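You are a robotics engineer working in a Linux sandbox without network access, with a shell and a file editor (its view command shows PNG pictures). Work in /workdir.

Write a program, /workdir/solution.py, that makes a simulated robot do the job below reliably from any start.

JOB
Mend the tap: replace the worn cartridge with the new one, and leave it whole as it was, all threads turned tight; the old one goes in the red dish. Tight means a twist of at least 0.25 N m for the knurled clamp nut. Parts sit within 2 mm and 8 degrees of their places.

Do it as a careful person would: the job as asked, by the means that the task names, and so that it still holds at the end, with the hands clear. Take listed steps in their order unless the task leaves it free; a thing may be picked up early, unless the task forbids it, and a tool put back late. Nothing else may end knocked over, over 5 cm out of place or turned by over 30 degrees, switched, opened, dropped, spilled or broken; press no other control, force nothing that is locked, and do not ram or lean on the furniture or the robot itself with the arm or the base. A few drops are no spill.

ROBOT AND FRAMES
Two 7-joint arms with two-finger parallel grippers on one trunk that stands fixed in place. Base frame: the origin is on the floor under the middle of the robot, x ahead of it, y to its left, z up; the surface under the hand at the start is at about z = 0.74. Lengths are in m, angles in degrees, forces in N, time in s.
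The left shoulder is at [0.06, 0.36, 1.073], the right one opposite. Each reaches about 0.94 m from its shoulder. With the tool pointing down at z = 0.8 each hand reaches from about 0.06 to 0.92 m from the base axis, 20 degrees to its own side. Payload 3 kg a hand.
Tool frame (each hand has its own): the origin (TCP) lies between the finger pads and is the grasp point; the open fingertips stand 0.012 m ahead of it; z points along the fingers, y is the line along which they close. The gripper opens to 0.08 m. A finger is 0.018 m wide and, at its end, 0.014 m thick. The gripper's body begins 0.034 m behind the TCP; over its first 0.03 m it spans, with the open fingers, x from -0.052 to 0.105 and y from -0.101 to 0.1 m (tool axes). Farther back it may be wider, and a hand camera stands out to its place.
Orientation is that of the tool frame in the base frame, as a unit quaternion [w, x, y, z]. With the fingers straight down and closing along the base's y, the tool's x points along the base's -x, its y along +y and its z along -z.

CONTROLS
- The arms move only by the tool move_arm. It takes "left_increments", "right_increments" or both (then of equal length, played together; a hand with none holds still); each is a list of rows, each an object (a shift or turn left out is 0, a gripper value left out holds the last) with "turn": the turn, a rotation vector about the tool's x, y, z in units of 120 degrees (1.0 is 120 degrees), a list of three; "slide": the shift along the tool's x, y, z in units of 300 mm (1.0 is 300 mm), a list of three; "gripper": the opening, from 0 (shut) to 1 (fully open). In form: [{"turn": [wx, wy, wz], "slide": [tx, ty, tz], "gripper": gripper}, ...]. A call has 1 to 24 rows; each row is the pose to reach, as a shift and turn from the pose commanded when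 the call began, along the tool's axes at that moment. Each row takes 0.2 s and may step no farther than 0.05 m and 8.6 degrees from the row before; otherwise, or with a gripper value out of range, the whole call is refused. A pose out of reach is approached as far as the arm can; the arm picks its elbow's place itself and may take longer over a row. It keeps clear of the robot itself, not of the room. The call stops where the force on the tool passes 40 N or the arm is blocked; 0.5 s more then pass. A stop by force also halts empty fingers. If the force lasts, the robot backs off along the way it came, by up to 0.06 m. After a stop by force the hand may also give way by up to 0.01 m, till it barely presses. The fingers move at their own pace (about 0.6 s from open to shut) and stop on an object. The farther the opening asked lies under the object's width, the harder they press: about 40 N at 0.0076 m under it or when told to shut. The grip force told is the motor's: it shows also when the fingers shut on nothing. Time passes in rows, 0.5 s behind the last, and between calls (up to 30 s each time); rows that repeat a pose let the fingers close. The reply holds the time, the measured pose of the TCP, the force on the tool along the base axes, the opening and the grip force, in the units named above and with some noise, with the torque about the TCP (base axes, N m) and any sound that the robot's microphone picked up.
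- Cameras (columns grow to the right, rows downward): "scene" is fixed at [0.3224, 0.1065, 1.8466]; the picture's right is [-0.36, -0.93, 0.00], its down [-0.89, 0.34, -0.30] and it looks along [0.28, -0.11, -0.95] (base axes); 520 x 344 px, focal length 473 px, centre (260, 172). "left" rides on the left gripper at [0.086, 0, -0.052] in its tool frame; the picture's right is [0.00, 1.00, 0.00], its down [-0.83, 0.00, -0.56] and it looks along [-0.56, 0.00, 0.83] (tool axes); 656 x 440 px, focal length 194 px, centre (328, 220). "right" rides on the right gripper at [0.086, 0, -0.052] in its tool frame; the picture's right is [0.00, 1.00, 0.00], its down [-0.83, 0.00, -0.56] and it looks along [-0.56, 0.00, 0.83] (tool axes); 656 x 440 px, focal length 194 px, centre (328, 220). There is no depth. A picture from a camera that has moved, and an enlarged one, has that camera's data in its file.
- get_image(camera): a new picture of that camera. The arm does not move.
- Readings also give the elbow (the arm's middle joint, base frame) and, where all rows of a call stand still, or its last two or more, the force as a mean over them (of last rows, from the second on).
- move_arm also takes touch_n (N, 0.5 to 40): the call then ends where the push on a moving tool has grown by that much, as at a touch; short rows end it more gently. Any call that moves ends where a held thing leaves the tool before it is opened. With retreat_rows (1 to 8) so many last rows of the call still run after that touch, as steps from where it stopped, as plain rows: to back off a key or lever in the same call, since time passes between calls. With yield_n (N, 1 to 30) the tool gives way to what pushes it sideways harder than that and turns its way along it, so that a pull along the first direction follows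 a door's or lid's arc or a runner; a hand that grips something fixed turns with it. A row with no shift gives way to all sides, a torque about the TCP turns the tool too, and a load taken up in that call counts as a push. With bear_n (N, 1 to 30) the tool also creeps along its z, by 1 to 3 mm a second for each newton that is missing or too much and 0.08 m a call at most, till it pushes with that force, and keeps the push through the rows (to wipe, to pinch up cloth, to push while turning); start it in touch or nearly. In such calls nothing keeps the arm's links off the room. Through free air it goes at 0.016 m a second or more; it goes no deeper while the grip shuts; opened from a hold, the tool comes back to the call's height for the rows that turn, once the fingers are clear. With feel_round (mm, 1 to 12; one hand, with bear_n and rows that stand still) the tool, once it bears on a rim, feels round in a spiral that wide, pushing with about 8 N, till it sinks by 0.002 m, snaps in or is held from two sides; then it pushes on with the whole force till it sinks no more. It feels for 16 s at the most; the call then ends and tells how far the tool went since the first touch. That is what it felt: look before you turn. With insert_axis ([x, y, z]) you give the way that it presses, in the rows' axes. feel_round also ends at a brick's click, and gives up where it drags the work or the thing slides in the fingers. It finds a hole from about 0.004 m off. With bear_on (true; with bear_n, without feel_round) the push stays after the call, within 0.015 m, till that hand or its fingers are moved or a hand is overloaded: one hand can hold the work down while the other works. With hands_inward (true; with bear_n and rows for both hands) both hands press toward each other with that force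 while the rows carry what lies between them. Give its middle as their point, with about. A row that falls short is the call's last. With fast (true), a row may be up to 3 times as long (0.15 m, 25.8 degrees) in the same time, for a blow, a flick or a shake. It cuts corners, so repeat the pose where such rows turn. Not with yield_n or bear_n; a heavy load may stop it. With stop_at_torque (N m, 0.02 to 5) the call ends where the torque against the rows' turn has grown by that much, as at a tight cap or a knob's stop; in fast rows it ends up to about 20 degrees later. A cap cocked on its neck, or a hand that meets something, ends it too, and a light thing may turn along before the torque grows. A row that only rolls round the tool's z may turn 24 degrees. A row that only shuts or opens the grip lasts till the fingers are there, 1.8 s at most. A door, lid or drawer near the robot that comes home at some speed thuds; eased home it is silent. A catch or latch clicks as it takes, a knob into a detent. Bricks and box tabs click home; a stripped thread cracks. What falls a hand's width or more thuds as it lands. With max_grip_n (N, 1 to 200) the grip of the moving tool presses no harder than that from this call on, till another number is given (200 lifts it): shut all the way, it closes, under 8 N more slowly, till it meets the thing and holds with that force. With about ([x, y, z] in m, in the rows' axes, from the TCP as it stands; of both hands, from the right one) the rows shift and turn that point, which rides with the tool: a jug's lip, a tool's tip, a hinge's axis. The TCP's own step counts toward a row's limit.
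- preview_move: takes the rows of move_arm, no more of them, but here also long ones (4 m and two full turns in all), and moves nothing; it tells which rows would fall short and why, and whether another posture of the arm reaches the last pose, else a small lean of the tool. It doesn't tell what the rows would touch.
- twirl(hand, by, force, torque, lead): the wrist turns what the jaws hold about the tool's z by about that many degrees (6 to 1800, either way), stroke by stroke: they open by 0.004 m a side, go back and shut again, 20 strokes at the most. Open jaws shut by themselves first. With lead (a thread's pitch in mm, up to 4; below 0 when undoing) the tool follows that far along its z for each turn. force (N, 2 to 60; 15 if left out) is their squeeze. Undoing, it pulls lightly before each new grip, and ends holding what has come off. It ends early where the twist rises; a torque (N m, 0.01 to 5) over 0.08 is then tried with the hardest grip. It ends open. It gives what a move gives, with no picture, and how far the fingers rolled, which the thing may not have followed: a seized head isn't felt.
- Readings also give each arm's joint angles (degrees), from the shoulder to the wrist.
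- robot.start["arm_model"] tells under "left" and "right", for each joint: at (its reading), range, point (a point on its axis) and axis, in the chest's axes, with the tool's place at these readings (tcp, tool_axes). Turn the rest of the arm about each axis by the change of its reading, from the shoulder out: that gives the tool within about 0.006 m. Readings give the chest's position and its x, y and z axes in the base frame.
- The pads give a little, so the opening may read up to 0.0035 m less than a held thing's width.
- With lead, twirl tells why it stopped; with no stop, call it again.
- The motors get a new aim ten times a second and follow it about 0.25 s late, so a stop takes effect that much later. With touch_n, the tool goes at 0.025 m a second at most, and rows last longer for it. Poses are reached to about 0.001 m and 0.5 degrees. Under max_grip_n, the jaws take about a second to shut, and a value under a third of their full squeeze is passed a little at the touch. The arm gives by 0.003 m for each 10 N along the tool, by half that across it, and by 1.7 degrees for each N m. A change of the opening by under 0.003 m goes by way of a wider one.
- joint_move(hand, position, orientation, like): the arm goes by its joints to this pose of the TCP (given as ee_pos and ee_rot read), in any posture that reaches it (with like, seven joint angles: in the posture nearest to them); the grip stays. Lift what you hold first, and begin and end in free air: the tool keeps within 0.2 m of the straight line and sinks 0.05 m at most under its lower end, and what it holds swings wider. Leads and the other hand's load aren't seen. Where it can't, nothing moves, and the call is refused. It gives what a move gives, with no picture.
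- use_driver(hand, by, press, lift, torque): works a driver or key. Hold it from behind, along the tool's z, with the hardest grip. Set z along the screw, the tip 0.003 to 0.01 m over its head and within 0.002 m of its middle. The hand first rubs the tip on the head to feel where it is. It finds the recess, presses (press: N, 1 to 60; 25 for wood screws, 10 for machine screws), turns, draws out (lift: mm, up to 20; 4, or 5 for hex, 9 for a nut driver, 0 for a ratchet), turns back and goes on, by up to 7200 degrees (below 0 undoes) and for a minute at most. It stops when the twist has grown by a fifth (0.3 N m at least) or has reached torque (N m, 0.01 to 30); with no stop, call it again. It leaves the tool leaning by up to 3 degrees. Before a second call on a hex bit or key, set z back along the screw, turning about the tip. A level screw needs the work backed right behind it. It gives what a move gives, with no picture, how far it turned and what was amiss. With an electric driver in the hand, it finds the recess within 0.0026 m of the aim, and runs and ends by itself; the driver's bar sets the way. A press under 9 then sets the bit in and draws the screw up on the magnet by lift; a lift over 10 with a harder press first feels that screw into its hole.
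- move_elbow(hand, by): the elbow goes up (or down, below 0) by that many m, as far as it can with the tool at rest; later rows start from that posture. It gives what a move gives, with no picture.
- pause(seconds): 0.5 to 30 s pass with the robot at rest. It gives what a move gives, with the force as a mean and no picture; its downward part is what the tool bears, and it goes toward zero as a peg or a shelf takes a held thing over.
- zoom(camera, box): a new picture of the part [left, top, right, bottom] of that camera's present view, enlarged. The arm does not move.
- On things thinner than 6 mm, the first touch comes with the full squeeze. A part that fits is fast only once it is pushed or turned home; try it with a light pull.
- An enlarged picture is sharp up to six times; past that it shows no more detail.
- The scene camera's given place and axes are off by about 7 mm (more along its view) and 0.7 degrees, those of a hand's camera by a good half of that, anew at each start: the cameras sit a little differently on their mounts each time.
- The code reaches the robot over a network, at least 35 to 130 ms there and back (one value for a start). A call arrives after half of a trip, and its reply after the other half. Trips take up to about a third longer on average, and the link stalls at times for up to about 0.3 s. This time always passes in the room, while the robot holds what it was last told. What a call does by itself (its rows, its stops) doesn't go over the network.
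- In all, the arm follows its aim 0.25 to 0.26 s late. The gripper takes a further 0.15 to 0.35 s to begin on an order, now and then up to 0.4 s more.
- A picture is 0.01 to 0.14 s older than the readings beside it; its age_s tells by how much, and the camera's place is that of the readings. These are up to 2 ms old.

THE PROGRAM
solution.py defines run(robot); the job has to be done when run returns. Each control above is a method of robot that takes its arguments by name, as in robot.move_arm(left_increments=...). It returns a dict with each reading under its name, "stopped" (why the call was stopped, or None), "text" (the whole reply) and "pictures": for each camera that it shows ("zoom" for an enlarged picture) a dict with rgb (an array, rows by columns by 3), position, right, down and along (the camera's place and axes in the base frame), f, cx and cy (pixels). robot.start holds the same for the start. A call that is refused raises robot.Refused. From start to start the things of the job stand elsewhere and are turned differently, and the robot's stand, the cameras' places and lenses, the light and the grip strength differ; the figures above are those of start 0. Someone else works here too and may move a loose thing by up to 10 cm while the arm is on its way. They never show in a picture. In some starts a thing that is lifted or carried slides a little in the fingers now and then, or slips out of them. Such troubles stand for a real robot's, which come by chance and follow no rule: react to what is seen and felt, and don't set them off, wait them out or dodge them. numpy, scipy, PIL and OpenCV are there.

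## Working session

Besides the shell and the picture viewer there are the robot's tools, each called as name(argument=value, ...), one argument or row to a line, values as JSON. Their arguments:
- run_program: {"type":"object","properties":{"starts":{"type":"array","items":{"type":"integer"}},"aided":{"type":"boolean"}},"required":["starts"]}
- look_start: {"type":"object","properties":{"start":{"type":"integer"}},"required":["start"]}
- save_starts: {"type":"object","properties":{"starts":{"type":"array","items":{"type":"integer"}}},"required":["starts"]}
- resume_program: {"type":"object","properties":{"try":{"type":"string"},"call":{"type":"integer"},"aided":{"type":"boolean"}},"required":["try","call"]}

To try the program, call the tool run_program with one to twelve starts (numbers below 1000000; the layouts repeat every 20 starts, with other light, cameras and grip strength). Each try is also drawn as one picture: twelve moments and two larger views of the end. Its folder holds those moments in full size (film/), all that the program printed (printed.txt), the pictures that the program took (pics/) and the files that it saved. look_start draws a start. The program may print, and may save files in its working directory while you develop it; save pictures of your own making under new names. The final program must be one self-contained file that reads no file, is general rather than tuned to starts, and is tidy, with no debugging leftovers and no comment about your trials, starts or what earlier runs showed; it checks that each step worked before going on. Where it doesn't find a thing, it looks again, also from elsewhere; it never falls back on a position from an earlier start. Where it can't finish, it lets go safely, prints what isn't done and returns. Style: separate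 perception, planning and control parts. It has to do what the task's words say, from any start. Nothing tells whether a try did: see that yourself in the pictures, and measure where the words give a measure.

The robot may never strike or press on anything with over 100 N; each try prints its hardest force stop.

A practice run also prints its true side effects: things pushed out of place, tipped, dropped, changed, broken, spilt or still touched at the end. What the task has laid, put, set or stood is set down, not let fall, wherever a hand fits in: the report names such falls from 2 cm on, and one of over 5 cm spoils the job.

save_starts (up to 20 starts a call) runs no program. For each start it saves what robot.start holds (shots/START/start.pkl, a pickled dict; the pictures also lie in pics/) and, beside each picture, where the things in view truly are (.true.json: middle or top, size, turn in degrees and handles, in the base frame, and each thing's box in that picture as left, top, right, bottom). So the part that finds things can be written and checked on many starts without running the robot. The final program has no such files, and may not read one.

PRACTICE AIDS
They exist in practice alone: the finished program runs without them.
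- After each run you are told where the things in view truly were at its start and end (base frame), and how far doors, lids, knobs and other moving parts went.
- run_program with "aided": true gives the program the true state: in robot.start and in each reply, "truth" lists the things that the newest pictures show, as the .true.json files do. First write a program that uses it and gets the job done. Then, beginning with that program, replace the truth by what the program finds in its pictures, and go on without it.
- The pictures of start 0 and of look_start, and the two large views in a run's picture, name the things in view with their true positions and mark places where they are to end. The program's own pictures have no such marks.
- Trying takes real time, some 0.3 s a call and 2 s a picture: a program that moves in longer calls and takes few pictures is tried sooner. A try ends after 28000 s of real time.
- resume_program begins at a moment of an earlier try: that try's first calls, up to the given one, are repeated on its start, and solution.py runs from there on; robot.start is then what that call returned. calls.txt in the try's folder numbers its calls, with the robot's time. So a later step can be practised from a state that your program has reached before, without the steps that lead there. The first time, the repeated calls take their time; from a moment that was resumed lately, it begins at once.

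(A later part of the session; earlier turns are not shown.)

```bash
cd /workdir; ls; wc -l src/*.py; cat dev/build.sh; cat src/a_geometry.py src/b_models.py
```

```text
dev
pics
runs
shots
solution.py
src
src_v1
src_v2
start0
  122 src/a_geometry.py
  229 src/b_models.py
  308 src/c_perception.py
  167 src/d_scene.py
  288 src/e_planning.py
  206 src/f_control.py
  162 src/g_scout.py
  263 src/h_job.py
 1745 total
#!/bin/bash
# build.sh [tail files...]
cd /workdir; cat src/*.py "$@" > solution.py; python -c "import ast;ast.parse(open('solution.py').read())"; wc -l solution.py
"""Mend the mixer tap: change the worn cartridge for the new one and fit all parts again.

Geometry and models say what the things are like, perception finds them in pictures,
planning chooses hands, grips and places, control moves the arms, and the job ties them together.
"""
import contextlib
import copy
import functools
import itertools
from dataclasses import dataclass, replace

import cv2
import numpy as np
from scipy import ndimage
from scipy.optimize import least_squares
from scipy.spatial import ConvexHull, cKDTree
from scipy.spatial.transform import Rotation

# ======================================================================================
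# Geometry: poses are 4 x 4 matrices, lengths are in m and angles in degrees
# ======================================================================================

MM = 0.001
UP = np.array([0.0, 0.0, 1.0])


class Trouble(Exception):
    """A step did not work; the text says what is amiss."""


class Refusal(Trouble):
    """A move was not begun, so everything is as it was."""


def wrap(angle, period=360):
    return (angle + period / 2) % period - period / 2


def heading(yaw):
    return np.array([np.cos(np.radians(yaw)), np.sin(np.radians(yaw)), 0.0])


def frame(position=(0, 0, 0), yaw=0.0, pitch=0.0, roll=0.0):
    pose = np.eye(4)
    pose[:3, :3] = Rotation.from_euler("ZYX", [yaw, pitch, roll], degrees=True).as_matrix()
    pose[:3, 3] = position
    return pose


def inverse(pose):
    result = np.eye(4)
    result[:3, :3] = pose[:3, :3].T
    result[:3, 3] = -pose[:3, :3].T @ pose[:3, 3]
    return result


def apply(pose, points):
    return np.asarray(points) @ pose[:3, :3].T + pose[:3, 3]


def nudged(pose, step):
    """The pose shifted by step[:3] and turned about its origin by step[3:], in the outer axes."""
    result = pose.copy()
    result[:3, :3] = Rotation.from_rotvec(step[3:], degrees=True).as_matrix() @ pose[:3, :3]
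    result[:3, 3] += step[:3]
    return result


def difference(pose, origin):
    """The step that nudges origin onto pose."""
    turn = Rotation.from_matrix(pose[:3, :3] @ origin[:3, :3].T).as_rotvec(degrees=True)
    return np.r_[pose[:3, 3] - origin[:3, 3], turn]


def shifted(pose, shift):
    return frame(shift) @ pose


def swung(pose, point, turn):
    """The pose turned about a point by a rotation vector."""
    return shifted(nudged(frame(), [0, 0, 0, *turn]) @ shifted(pose, np.negative(point)), point)


def tilted(pose, point, angles, spacing):
    """The pose tilted about the point by each of the angles, in directions so many degrees apart."""
    return [swung(pose, point, angle * heading(way)) for angle in angles for way in range(0, 360, spacing)]


def yaw_of(pose):
    return np.degrees(np.arctan2(pose[1, 0], pose[0, 0]))


def tilt_of(pose):
    return np.degrees(np.arccos(np.clip(pose[2, 2], -1, 1)))


def flat_distance(a, b):
    return np.linalg.norm(np.asarray(a)[..., :2] - np.asarray(b)[..., :2], axis=-1)


def tool_pose(position, yaw, lean=(0, 0)):
    """A hand that points down with this yaw and then leans by a level rotation vector."""
    return nudged(frame(position, yaw, pitch=180), [0, 0, 0, *lean, 0])


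def tool_angles(pose):
    """The yaw and the lean that tool_pose would need."""
    axis = np.cross(-UP, pose[:3, 2])
    sine = np.linalg.norm(axis)
    lean = axis / max(sine, 1e-9) * np.degrees(np.arctan2(sine, -pose[2, 2]))
    return yaw_of(nudged(pose, [0, 0, 0, *-lean]) @ frame(pitch=180)), lean[:2]


def at_height(pose, height):
    return shifted(pose, (height - pose[2, 3]) * UP)


def backed(pose, distance):
    """The hand drawn back along its fingers."""
    return pose @ frame(-distance * UP)


# ======================================================================================
# Models: the shapes of the things, as unions of convex solids
# ======================================================================================


class Solid:
    """A convex piece of a model, given by its corners in mm.

    weight tells how much its edges count, and flat that it is a plain surface on which things may lie."""

    def __init__(self, corners, weight=1.0, flat=False):
        self.hull, self.weight, self.flat = ConvexHull(np.asarray(corners, float) * MM), weight, flat
        self.planes = np.unique(self.hull.equations.round(6), axis=0)

    def edges(self):
        """Each edge as its two ends, the normals of the faces that meet in it, and its weight."""
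        normals = self.hull.equations[:, :3]
        for i, (corners, neighbours) in enumerate(zip(self.hull.simplices, self.hull.neighbors)):
            for k, j in enumerate(neighbours):
                if j > i and normals[i] @ normals[j] < 0.9999:
                    yield (*self.hull.points[np.delete(corners, k)], normals[i], normals[j], self.weight)

    def distance(self, points):
        return (points @ self.planes[:, :3].T + self.planes[:, 3]).max(axis=-1)

    def hides(self, points, eye):
        planes = self.planes
        here = points @ planes[:, :3].T + planes[:, 3] + 0.15 * MM
        there = planes[:, :3] @ eye + planes[:, 3] + 0.15 * MM
        crossing = here / (here - there + 1e-12)
        enter = np.where(here > 0, np.where(there > 0, 2, crossing), 0).max(axis=-1)
        leave = np.where((there > 0) & (here <= 0), crossing, 1).min(axis=-1)
        return enter < leave


class Shell:
    """The outer form of a hollow piece: it shows the edges of a solid, but hides and blocks nothing."""

    def __init__(self, corners, weight=1.0):
        self.edges, self.weight = Solid(corners, weight).edges, weight


class Loop:
    """A closed line on a level face that looks up (side 1) or down: a mark or the rim of a hole."""

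    def __init__(self, corners, side=1, weight=1.0):
        self.corners, self.normal, self.weight = np.asarray(corners, float) * MM, side * UP, weight

    def edges(self):
        for a, b in zip(self.corners, np.roll(self.corners, 1, axis=0)):
            yield a, b, self.normal, self.normal, self.weight


def ring(radius, z, at=(0, 0), sides=48, phase=0):
    angles = np.radians(phase + np.arange(sides) * 360 / sides)
    return np.c_[at[0] + radius * np.cos(angles), at[1] + radius * np.sin(angles), np.full(sides, z)]


def turned(*profile, weight=1.0, **form):
    """A solid about the z axis from (radius, height) pairs."""
    return Solid(np.vstack([ring(radius, z, **form) for radius, z in profile]), weight)


def block(xs, ys, zs, **kind):
    return Solid(list(itertools.product(xs, ys, zs)), **kind)


def rounded(xs, ys, zs, radius):
    """The corners of a box with rounded edges."""
    ball = np.vstack([ring(np.cos(a), np.sin(a), sides=16) for a in np.radians(np.arange(-90, 91, 22.5))])
    inner = itertools.product(*((low + radius, high - radius) for low, high in (xs, ys, zs)))
    return np.unique(np.vstack([corner + radius * ball for corner in inner]).round(4), axis=0)


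def slanted(corners, height, pitch):
    return apply(frame((0, 0, height), pitch=pitch), corners)


class Model:
    """What shows of a thing: the creases and outlines of its solids, and the loops on them."""

    def __init__(self, *pieces, spacing=1.5 * MM):
        self.pieces = pieces
        self.solids = [piece for piece in pieces if isinstance(piece, Solid)]
        self.corners = np.vstack([solid.hull.points for solid in self.solids])
        self.middle, self.size = (self.corners.min(axis=0) + self.corners.max(axis=0)) / 2, np.ptp(self.corners, axis=0)
        rows = [np.zeros((0, 15))]
        for a, b, one, other, weight in (edge for piece in pieces if piece.weight for edge in piece.edges()):
            length = np.linalg.norm(b - a)
            count = max(1, round(length / spacing))
            sharp = not 0.86 < one @ other < 0.99995
            rest = np.r_[(b - a) / length, one, other, sharp, length / count, weight]
            rows.append(np.c_[a + np.outer((np.arange(count) + 0.5) / count, b - a), np.tile(rest, (count, 1))])
        rows = np.vstack(rows)
        self.points, self.tangents, self.one, self.other = np.split(rows[:, :12], 4, axis=1)
        self.sharp, self.lengths, self.weights = rows[:, 12] > 0, rows[:, 13], rows[:, 14]

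    def skin(self):
        """Points about 5 mm apart along the edges."""
        return self.points[np.unique((self.points / (5 * MM)).round(), axis=0, return_index=True)[1]]

    def distance(self, points):
        return np.min([solid.distance(points) for solid in self.solids], axis=0)

    def hides(self, points, eye):
        return np.any([solid.hides(points, eye) for solid in self.solids if solid.distance(eye) > 0], axis=0)

    def visible(self, eye):
        """The indices of the edge points that are seen from the eye."""
        rays = eye - self.points
        one, other = (self.one * rays).sum(axis=1) > 0, (self.other * rays).sum(axis=1) > 0
        chosen = np.flatnonzero(np.where(self.sharp, one | other, one != other))
        return chosen[~self.hides(self.points[chosen], eye)]


def pan(length, width, depth):
    """An open flat container with round corners: its outer form, a floor and four walls."""
    x, y = length / 2, width / 2
    form = [ring(radius, z, at=(sx * (x - 12), sy * (y - 12)), sides=24)
            for radius, z in ((11.5, 0), (12.25, depth - 1.5)) for sx in (-1, 1) for sy in (-1, 1)]
    walls = [((8 - x, x - 8), (s * (y - 4), s * (y - 1.5))) for s in (-1, 1)]
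    walls += [((s * (x - 4), s * (x - 1.5)), (8 - y, y - 8)) for s in (-1, 1)]
    return Model(Shell(np.vstack(form)), block((5 - x, x - 5), (5 - y, y - 5), (0, 4), weight=0, flat=True),
                 *(block(xs, ys, (0, depth - 0.5), weight=0) for xs, ys in walls), spacing=3 * MM)


def gripper(opening):
    return gripper_model(round(opening / MM))


@functools.cache
def gripper_model(opening_mm):
    """The hand in the tool frame: pads, fingers, rail, wrist and camera."""
    h = opening_mm / 2
    pads = [(h, 12), (h + 10, 12), (h, -10), (h + 16, -10)]
    links = [(h + 5, -10), (h + 16, -10), (h + 16, -34), (h + 28, -34)]
    fingers = [Solid([(x, side * y, z) for x in (-half, half) for y, z in outline])
               for outline, half in ((pads, 9.5), (links, 11)) for side in (-1, 1)]
    rail = Solid([(s * x, y, z) for s in (-1, 1) for y in (-102, 102) for x, z in ((20, -34), (32, -70), (32, -110))])
    wrist = turned((53, -60), (56, -300), sides=8)
    return Model(*fingers, rail, wrist, block((62, 107), (-20, 20), (-78, -34)), spacing=5 * MM)


@dataclass(frozen=True, eq=False)
class Thing:
    name: str
    model: Model
    period: float  # the turn after which it looks the same; 0 if it is round
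    tint: tuple | None  # its colour as against the table's wood, if it has one of its own


@dataclass(frozen=True, eq=False)
class Part(Thing):
    width: float  # across the place where it is gripped
    grip: float  # the height of that place over its foot
    seat: float  # the height of its foot on the tap, over the table
    draw: float  # how far it rises till it is free of the tap
    falls: tuple  # pitch and roll of the ways it can lie, besides upright
    spots: tuple  # where to take it when it has fallen: a point, the width there, the way across (None if round)


TAP = Thing("tap", Model(
    Solid(rounded((-65, 105), (-55, 55), (0, 18.3), 4.5), flat=True),
    *(turned((4.75, 17), (4.75, 22), at=(x, y), sides=6, phase=30, weight=3) for x in (-45, 45) for y in (-40, 40)),
    turned((35.9, 17), (35.9, 19.5), (31, 25.5), weight=0.5),
    turned((28, 25), (28, 107)),
    turned((20.5, 106), (20.5, 117), weight=0.5),
    Solid(slanted(np.vstack([ring(11.4, z, sides=24) for z in (15, 119)]), 59, 79.5), weight=0.5),
), period=360, tint=(-0.24, -0.36))
DISH = Thing("red dish", pan(120, 120, 22), period=90, tint=(0.48, -0.22))
TRAY = Thing("tray", pan(240, 170, 12), period=180, tint=(-0.14, -0.25))
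CARTRIDGE = Model(
    turned((17.5, 0), (17.5, 38), (16.5, 39)),
    turned((12.5, 38), (12.5, 50), (11.4, 51)),
    block((-4.9, 4.9), (-4.9, 4.9), (50, 72.5)),
    *(Loop([(s * x, y, 39) for x, y in ((12.8, -1.5), (17.5, -1.5), (17.5, 1.5), (12.8, 1.5))], weight=3)
      for s in (-1, 1)))
NEW = Part("new cartridge", CARTRIDGE, period=180, tint=(-0.32, -0.58), width=0.024, grip=0.052, seat=0.080, draw=0.043,
           falls=((0, 90), (45, 90)),
           spots=(*(((0, 0, height), 0.035, None) for height in (0.009, 0.019, 0.03)),
                  ((0, 0, 0.05), 0.024, None), ((0, 0, 0.036), 0.072, (0, 0, 1))))
WORN = replace(NEW, name="worn cartridge", tint=None)
NUT = Part("clamp nut", Model(
    turned((24.5, 0), (24.5, 13), (23.6, 14)),
    Loop(ring(13.1, 14)), Loop(ring(21, 0), side=-1),
), period=0, tint=(0.05, 0.32), width=0.048, grip=0.0145, seat=0.108, draw=0.05,
    falls=((0, 180),), spots=(((0, 0, 0.007), 0.048, None),))
DOME = Part("dome cover", Model(
    turned((28, 0), (28, 16.2), (26.8, 20.6), (23, 24), (13.8, 25.9)),
    Loop(ring(13.5, 25.9)), Loop(ring(26, 0), side=-1),
), period=0, tint=None, width=0.055, grip=0.015, seat=0.107, draw=0.05,
    falls=((0, 180),), spots=(((0, 0, 0.008), 0.055, None),))
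LEVER = Part("lever", Model(
    turned((20.9, 0), (20.9, 21.4), (15, 27.2)),
    Solid(slanted(rounded((12, 89.5), (-10, 10), (-4.6, 0), 2.2), 21.9, -8), weight=0.5),
    *(Loop(ring(2.75, 27.2, at=(0, y), sides=24), weight=3) for y in (-5, 5)),
), period=360, tint=None, width=0.042, grip=0.017, seat=0.134, draw=0.025,
    falls=((-3, 180), (7, 90), (7, -90)),
    spots=(((0, 0, 0.009), 0.042, None), ((0.08, 0, 0.031), 0.0046, (-0.139, 0, 0.99))))


def grounded(model, pose):
    """The pose shifted so that the model rests on the plane z = 0, with its middle over the origin."""
    corners = apply(pose, model.corners)
    low, high = corners.min(axis=0), corners.max(axis=0)
    return shifted(pose, -np.r_[(low + high)[:2] / 2, low[2]])


def resting_poses(thing, fallen):
    """The ways in which a thing can stand, or lie if it has fallen."""
    for pitch, roll in [(0, 0), *(thing.falls if fallen else ())]:
        period = 360 if abs(roll) == 90 else thing.period
        for yaw in np.arange(0, period or 1, 10):
            yield grounded(thing.model, frame(yaw=yaw, pitch=pitch, roll=roll))


def leaning(part, pose):
    """The pose, and the ways in which the part may lean from it on something."""
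    return [pose, *tilted(pose, apply(pose, part.model.middle), (14, 28), 45)]


def levelled(part, pose):
    """How a part would lie if it were laid down flat from this pose."""
    axis = np.cross(UP, pose[:3, 2])
    turn = -wrap(tilt_of(pose), 90) * axis / max(np.linalg.norm(axis), 1e-9)
    return grounded(part.model, nudged(pose, [0, 0, 0, *turn]))
```

```bash
cd /workdir; cat src/c_perception.py
```

```text
# ======================================================================================
# Perception: fitting the models to the edges in pictures
# ======================================================================================

MOUNT = frame((0.0864, 0, -0.0525), pitch=-34.2) @ frame(yaw=90)
WOOD = np.array([0.19, 0.30])
HIDDEN = 0.2
HINT, FAINT, FAIR, CLEAR = 0.13, 0.19, 0.23, 0.3


class View:
    """A picture of a hand's camera, with the oriented edges and the colours found in it.

    carried lists the models that ride with the camera, with their poses in the tool frame: the hand, then its load."""

    DIRECTIONS = 12

    def __init__(self, picture, tool, mount, carried):
        self.rgb = np.asarray(picture["rgb"], np.float32)
        self.f, self.centre = picture["f"], np.array([picture["cx"], picture["cy"]]) - 0.5
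        self.size = np.array(self.rgb.shape[1::-1])
        self.tool, self.mount, self.carried = tool, mount, carried
        self._maps = {}

    @property
    def eye(self):
        return apply(self.tool, self.mount[:3, 3])

    def project(self, points):
        local = apply(inverse(self.tool @ self.mount), points)
        return self.centre + self.f * local[..., :2] / np.maximum(local[..., 2:], 1e-3)

    def inside(self, pixels, border=3):
        return ((pixels > border) & (pixels < self.size - 1 - border)).all(axis=-1)

    def with_hand(self, others):
        return [*((model, self.tool @ pose) for model, pose in self.carried), *others]

    def screened(self, points, others=()):
        hidden = np.zeros(points.shape[:-1], bool)
        for model, pose in self.with_hand(others):
            back = inverse(pose)
            hidden |= model.hides(apply(back, points), apply(back, self.eye))
        return hidden

    def pixels_per_metre(self, point):
        return self.f / max(apply(inverse(self.tool @ self.mount), point)[2], 0.02)

    def edges(self):
        """The picture's sharp edges: a search tree of their places, their normals' angles, their weights."""
        image = cv2.GaussianBlur(np.sqrt(self.rgb + 10), (0, 0), 1.0)
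        image += image - image.mean(axis=2, keepdims=True)
        gx, gy = (cv2.Sobel(image, -1, *order, scale=1 / 8) for order in ((1, 0), (0, 1)))
        xx, xy, yy = ((a * b).sum(axis=2) for a, b in ((gx, gx), (gx, gy), (gy, gy)))
        angle = 0.5 * np.arctan2(cv2.GaussianBlur(2 * xy, (0, 0), 1.2), cv2.GaussianBlur(xx - yy, (0, 0), 1.2))
        c, s = np.cos(angle), np.sin(angle)
        strength = np.sqrt(np.maximum(xx * c * c + 2 * xy * c * s + yy * s * s, 0))
        v, u = np.indices(angle.shape, np.float32)
        far, before, after, beyond = (
            cv2.remap(strength, u + k * c, v + k * s, cv2.INTER_LINEAR, borderMode=cv2.BORDER_REPLICATE)
            for k in (-3, -1, 1, 3))
        sharpness = strength - np.minimum(far, beyond)
        peak = (strength >= before) & (strength > after) & (sharpness > max(0.04, 1.5 * np.median(strength)))
        offset = 0.5 * (after - before)[peak] / (2 * strength - before - after)[peak]
        places = np.c_[u[peak] + offset * c[peak], v[peak] + offset * s[peak]]
        return cKDTree(places), angle[peak], 1 / (1 + (0.17 / sharpness[peak]) ** 2)

    def evidence(self, pixels, angles, slack):
        """How much more edge there is at these pixels in these directions than in others, within slack pixels."""
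        if slack not in self._maps:
            (_, normals, weights), (v, u) = self.edges, self.edge_pixels
            maps = np.zeros((self.DIRECTIONS, self.size[1] + 2, self.size[0] + 2), np.float32)
            disc = cv2.getStructuringElement(cv2.MORPH_ELLIPSE, (2 * slack + 1,) * 2)
            for k, layer in enumerate(maps):
                layer[v + 1, u + 1] = weights * np.cos(normals - k * np.pi / self.DIRECTIONS) ** 16
                layer[:] = cv2.GaussianBlur(cv2.dilate(layer, disc), (0, 0), 0.3 + 0.5 * slack)
            maps -= maps.mean(axis=0)
            maps[:, [0, -1]] = maps[:, :, [0, -1]] = 0
            self._maps[slack] = maps
        u, v = np.moveaxis(np.clip(pixels + 1.5, 0, self.size + 1).astype(int), -1, 0)
        direction = np.round(angles * self.DIRECTIONS / np.pi).astype(int) % self.DIRECTIONS
        return self._maps[slack][direction, v, u]

    def sample(self, image, points):
        """The image's values where the points show; not a number outside it."""
        pixels = self.project(points)
        u, v = np.moveaxis(np.clip(pixels + 0.5, 0, self.size - 1).astype(int), -1, 0)
        return np.where(self.inside(pixels), image[v, u], np.nan)

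    def colours(self):
        """Each pixel's tint (log ratios of red to green and green to blue) and lightness, as against the wood."""
        logs = np.log(cv2.GaussianBlur(self.rgb, (0, 0), 1.2) + 12)
        tints, lightness = -np.diff(logs, axis=2), logs.mean(axis=2)
        wood = WOOD
        for _ in range(4):
            apart = np.linalg.norm(tints - wood, axis=2)
            near = apart < apart.min() + 0.08
            wood = np.median(tints[near], axis=0)
        return tints - wood, lightness - np.median(lightness[near])

    def apart_from(self, others, clutter=()):
        """The same view without the edges that the hand, these things and these points account for."""
        covered = np.zeros(self.rgb.shape[:2], np.uint8)
        for pixel in self.project(clutter).clip(-2e4, 2e4).round().astype(int) if len(clutter) else ():
            cv2.circle(covered, tuple(map(int, pixel)), 4, 1, cv2.FILLED)
        for model, pose in self.with_hand(others):
            margin = round(1.5 + 2 * MM * self.pixels_per_metre(pose[:3, 3]))
            eye, mask = apply(inverse(pose), self.eye), np.zeros_like(covered)
            for solid in model.solids:
                pixels = self.project(apply(pose, solid.hull.points))
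                if not solid.flat and solid.distance(eye) > 0:
                    cv2.fillConvexPoly(mask, cv2.convexHull(pixels.clip(-2e4, 2e4).round().astype(np.int32)), 1)
            for pixel in Outline(self, model, pose).pixels.round().astype(int):
                cv2.circle(mask, tuple(map(int, pixel)), 1, 1, cv2.FILLED)
            covered |= cv2.dilate(mask, cv2.getStructuringElement(cv2.MORPH_ELLIPSE, (2 * margin + 1,) * 2))
        tree, angles, weights = self.edges
        rest = copy.copy(self)
        rest.edges, rest._maps = (tree, angles, weights * (1 - covered[self.edge_pixels])), {}
        return rest

    @property
    def edge_pixels(self):
        return tuple(np.clip(self.edges[0].data.round().astype(int), 0, self.size - 1).T[::-1])

    def likeness(self, tint):
        """How much each pixel suggests a thing of that tint; without one, any thing with sharp edges."""
        if tint is None:
            image = np.zeros(self.rgb.shape[:2], np.float32)
            image[self.edge_pixels] = self.edges[2] ** 2
            return cv2.GaussianBlur(image, (0, 0), 2)
        tints, lightness = self.colours
        depth = tints @ tint / np.dot(tint, tint)
        aside = np.linalg.norm(tints - depth[..., None] * tint, axis=2) / np.linalg.norm(tint)
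        misfit = 0.5 * (aside / 0.25) ** 2 + np.maximum(depth - 1.2, 0) + np.maximum(lightness, 0) / 0.08
        return np.clip(2.2 * depth - 1.2, 0, 1) * np.exp(-misfit)

    def table_wood(self):
        """The largest stretch of wood-coloured pixels that no step in lightness cuts."""
        tints, lightness = self.colours
        along = WOOD / np.linalg.norm(WOOD)
        depth, hue = tints @ along, tints @ [along[1], -along[0]]
        smooth = ndimage.gaussian_gradient_magnitude(lightness, 1) < 0.025
        wooden = (depth > -0.11) & (depth < 0.2) & (abs(hue) < 0.055)
        labels, _ = ndimage.label(ndimage.binary_erosion(wooden & smooth))
        largest = labels == np.bincount(labels[labels > 0], minlength=2).argmax()
        return ndimage.binary_dilation(largest, iterations=4, mask=wooden)


class Outline:
    """The edges of a model that a view would show if the model stood at this pose.

    Its length counts a little of what is hidden too, so that a sliver of a thing never makes a good fit."""

    def __init__(self, view, model, pose, others=()):
        chosen = model.visible(apply(inverse(pose), view.eye))
        points = apply(pose, model.points[chosen])
        pixels = view.project(points)
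        along = view.project(points + model.tangents[chosen] @ pose[:3, :3].T * model.lengths[chosen, None]) - pixels
        weights = np.linalg.norm(along, axis=1) * model.weights[chosen]
        shown = view.inside(pixels) & ~view.screened(points, others)
        self.view, self.local, self.pixels = view, model.points[chosen[shown]], pixels[shown]
        self.weights, self.length = weights[shown], weights @ np.where(shown, 1, HIDDEN) + 40
        self.angles = np.arctan2(along[shown, 0], -along[shown, 1])
        self.normals = np.c_[np.cos(self.angles), np.sin(self.angles)]

    def thinned(self, count):
        """Keep so many points, evenly spread by weight."""
        if len(self.weights) > count:
            running = np.cumsum(self.weights)
            chosen = np.searchsorted(running, (np.arange(count) + 0.5) * running[-1] / count)
            self.local, self.pixels, self.angles = self.local[chosen], self.pixels[chosen], self.angles[chosen]
            self.weights = np.full(count, running[-1] / count)
        return self

    def support(self, pixels=None, slack=1):
        found = self.view.evidence(self.pixels if pixels is None else pixels, self.angles, slack)
        return found @ self.weights

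    def match(self, spread):
        """Pair each point with the like-directed edges about spread pixels round it."""
        tree, angles, weights = self.view.edges
        _, near = tree.query(self.pixels, k=min(int(6 + 6 * spread), tree.n))
        gaps = tree.data[near] - self.pixels[:, None]
        pull = weights[near] * np.cos(angles[near] - self.angles[:, None]) ** 16
        pull *= np.exp(-0.5 * (gaps ** 2).sum(axis=2) / spread ** 2)
        share = pull ** 2 + 1e-12
        self.targets = self.pixels + (gaps * share[..., None]).sum(axis=1) / share.sum(axis=1)[:, None]
        self.trust = np.sqrt(pull.max(axis=1) * self.weights / 12) / spread

    def errors(self, pose):
        return ((self.view.project(apply(pose, self.local)) - self.targets) * self.normals).sum(axis=1) * self.trust


@dataclass
class Sighting:
    pose: np.ndarray
    score: float


def score(views, model, pose, others=()):
    outlines = [Outline(view, model, pose, others) for view in views]
    return sum(o.support() for o in outlines) / sum(o.length for o in outlines)


def discounted(views, model, seen, others):
    """The sighting with its score lowered by what the views show of things that the model would hide."""
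    shown, length = 0, sum(Outline(view, model, seen.pose, others).length for view in views)
    for view, other in itertools.product(views, others):
        rest = [entry for entry in others if entry is not other]
        shown += Outline(view, *other, rest).support() - Outline(view, *other, [*rest, (model, seen.pose)]).support()
    return Sighting(seen.pose, seen.score - 0.35 * max(shown, 0) / length)


def refine(views, model, guess, freedom, others=(), slack=3):
    """Draw the model onto the edges nearby; freedom tells how far it may shift and turn from the guess."""
    pose, freedom = guess, np.asarray(freedom, float)
    free = np.flatnonzero(freedom)
    steps = np.diag(freedom)[free]
    for spread in (slack, slack, 3, 2, 1.5, 1, 1):
        outlines = [o for o in (Outline(view, model, pose, others) for view in views) if len(o.pixels)]
        if not outlines:
            break
        for outline in outlines:
            outline.match(spread)

        def errors(trial):
            strayed = difference(trial, guess)[free] / freedom[free]
            return np.concatenate([*(outline.errors(trial) for outline in outlines), strayed])

        now = errors(pose)
        slopes = np.array([(errors(nudged(pose, step * 0.01)) - now) / 0.01 for step in steps]).T
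        pose = nudged(pose, np.linalg.lstsq(slopes, -now, rcond=None)[0] @ steps)
    return Sighting(pose, score(views, model, pose, others))


def scan(views, model, guesses, reach, others=(), slack=3, keep=4):
    """Slide each guess over a grid within reach (x, y, z); the best few distinct poses."""
    found = []
    for guess in guesses:
        step = 1.2 * slack / max(view.pixels_per_metre(guess[:3, 3]) for view in views)
        axes = [np.arange(-int(r / step), int(r / step) + 1) * step for r in reach]
        shifts = np.stack(np.meshgrid(*axes, indexing="ij"), axis=-1)
        total, length = np.zeros(shifts.shape[:3]), 0
        for view in views:
            outline = Outline(view, model, guess, others).thinned(160)
            total += outline.support(view.project(apply(guess, outline.local) + shifts[..., None, :]), slack)
            length += outline.length
        peaks = total >= ndimage.maximum_filter(total, 3)
        found += [(value / length, guess, shift) for value, shift in zip(total[peaks], shifts[peaks])]
    found.sort(key=lambda entry: -entry[0])
    return [shifted(guess, shift) for _, guess, shift in found[:keep]]


def locate(views, model, guesses, reach, freedom, others=(), slack=3, keep=4):
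    poses = scan(views, model, guesses, reach, others, slack, keep)
    return max((refine(views, model, pose, freedom, others, slack) for pose in poses), key=lambda seen: seen.score)


def fit_held(view, part, hold):
    """Where a part sits in the fingers, in the tool frame.

    One view tells depth poorly, so a tilt or a shift across the fingers is believed only if it fits clearly better."""
    view = copy.copy(view)
    view.tool, view.carried = np.eye(4), view.carried[:1]
    guesses = [nudged(hold, [0, 0, 3 * MM, 0, 0, spin]) for spin in ((-10, -5, 0, 5, 10) if part.period else (0,))]
    spin = 6 if part.period else 1
    straight = locate([view], part.model, guesses, (0, 0, 9 * MM), (0, 0.4 * MM, 5 * MM, 0.7, 0, spin), keep=5)
    askew = locate([view], part.model, guesses, (4 * MM, 0, 9 * MM), (2 * MM, 0.4 * MM, 5 * MM, 0.7, 3, spin), keep=5)
    return askew if askew.score > straight.score + 0.035 else straight


def calibrate(views, guess, loaded):
    """How the camera truly sits on its hand, from views of the tap and the (model, height) pairs on it.

    Returns the mount and the tap's sighting."""
    def load(pose):
        return [(model, shifted(pose, height * UP)) for model, height in loaded]

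    turns = [nudged(guess, [0, 0, 0, 0, 0, yaw]) for yaw in (-3, 0, 3)]
    sightings = [locate([view], TAP.model, turns, (0.016, 0.016, 0.01), (0.01, 0.01, 0.01, 1, 1, 3)) for view in views]
    starts = [(view, seen.pose) for view, seen in zip(views, sightings) if seen.score > FAINT]
    if len(starts) < 3:
        raise Trouble("the tap is not seen from enough sides")
    scales = np.array([6 * MM] * 3 + [0.6] * 3 + [0.02, 0.02, 3 * MM, 5])

    def settle(x):
        for view in views:
            view.mount = nudged(MOUNT, (x * scales)[:6])
        return nudged(guess, np.insert((x * scales)[6:], 3, [0, 0]))

    def errors(x):
        pose = settle(x)
        return np.concatenate([*(outline.errors(pose) for outline in outlines), x])

    solution = np.zeros(len(scales))
    for spread in (1, 3, 2, 1.2, 1):
        outlines = [Outline(view, TAP.model, pose, load(pose)) for view, pose in starts]
        for outline in outlines:
            outline.match(spread)
        solution = least_squares(errors, solution, loss="soft_l1").x
        tap = settle(solution)
        starts = [(view, tap) for view in views]
    return views[0].mount, Sighting(tap, score(views, TAP.model, tap, load(tap)))
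```

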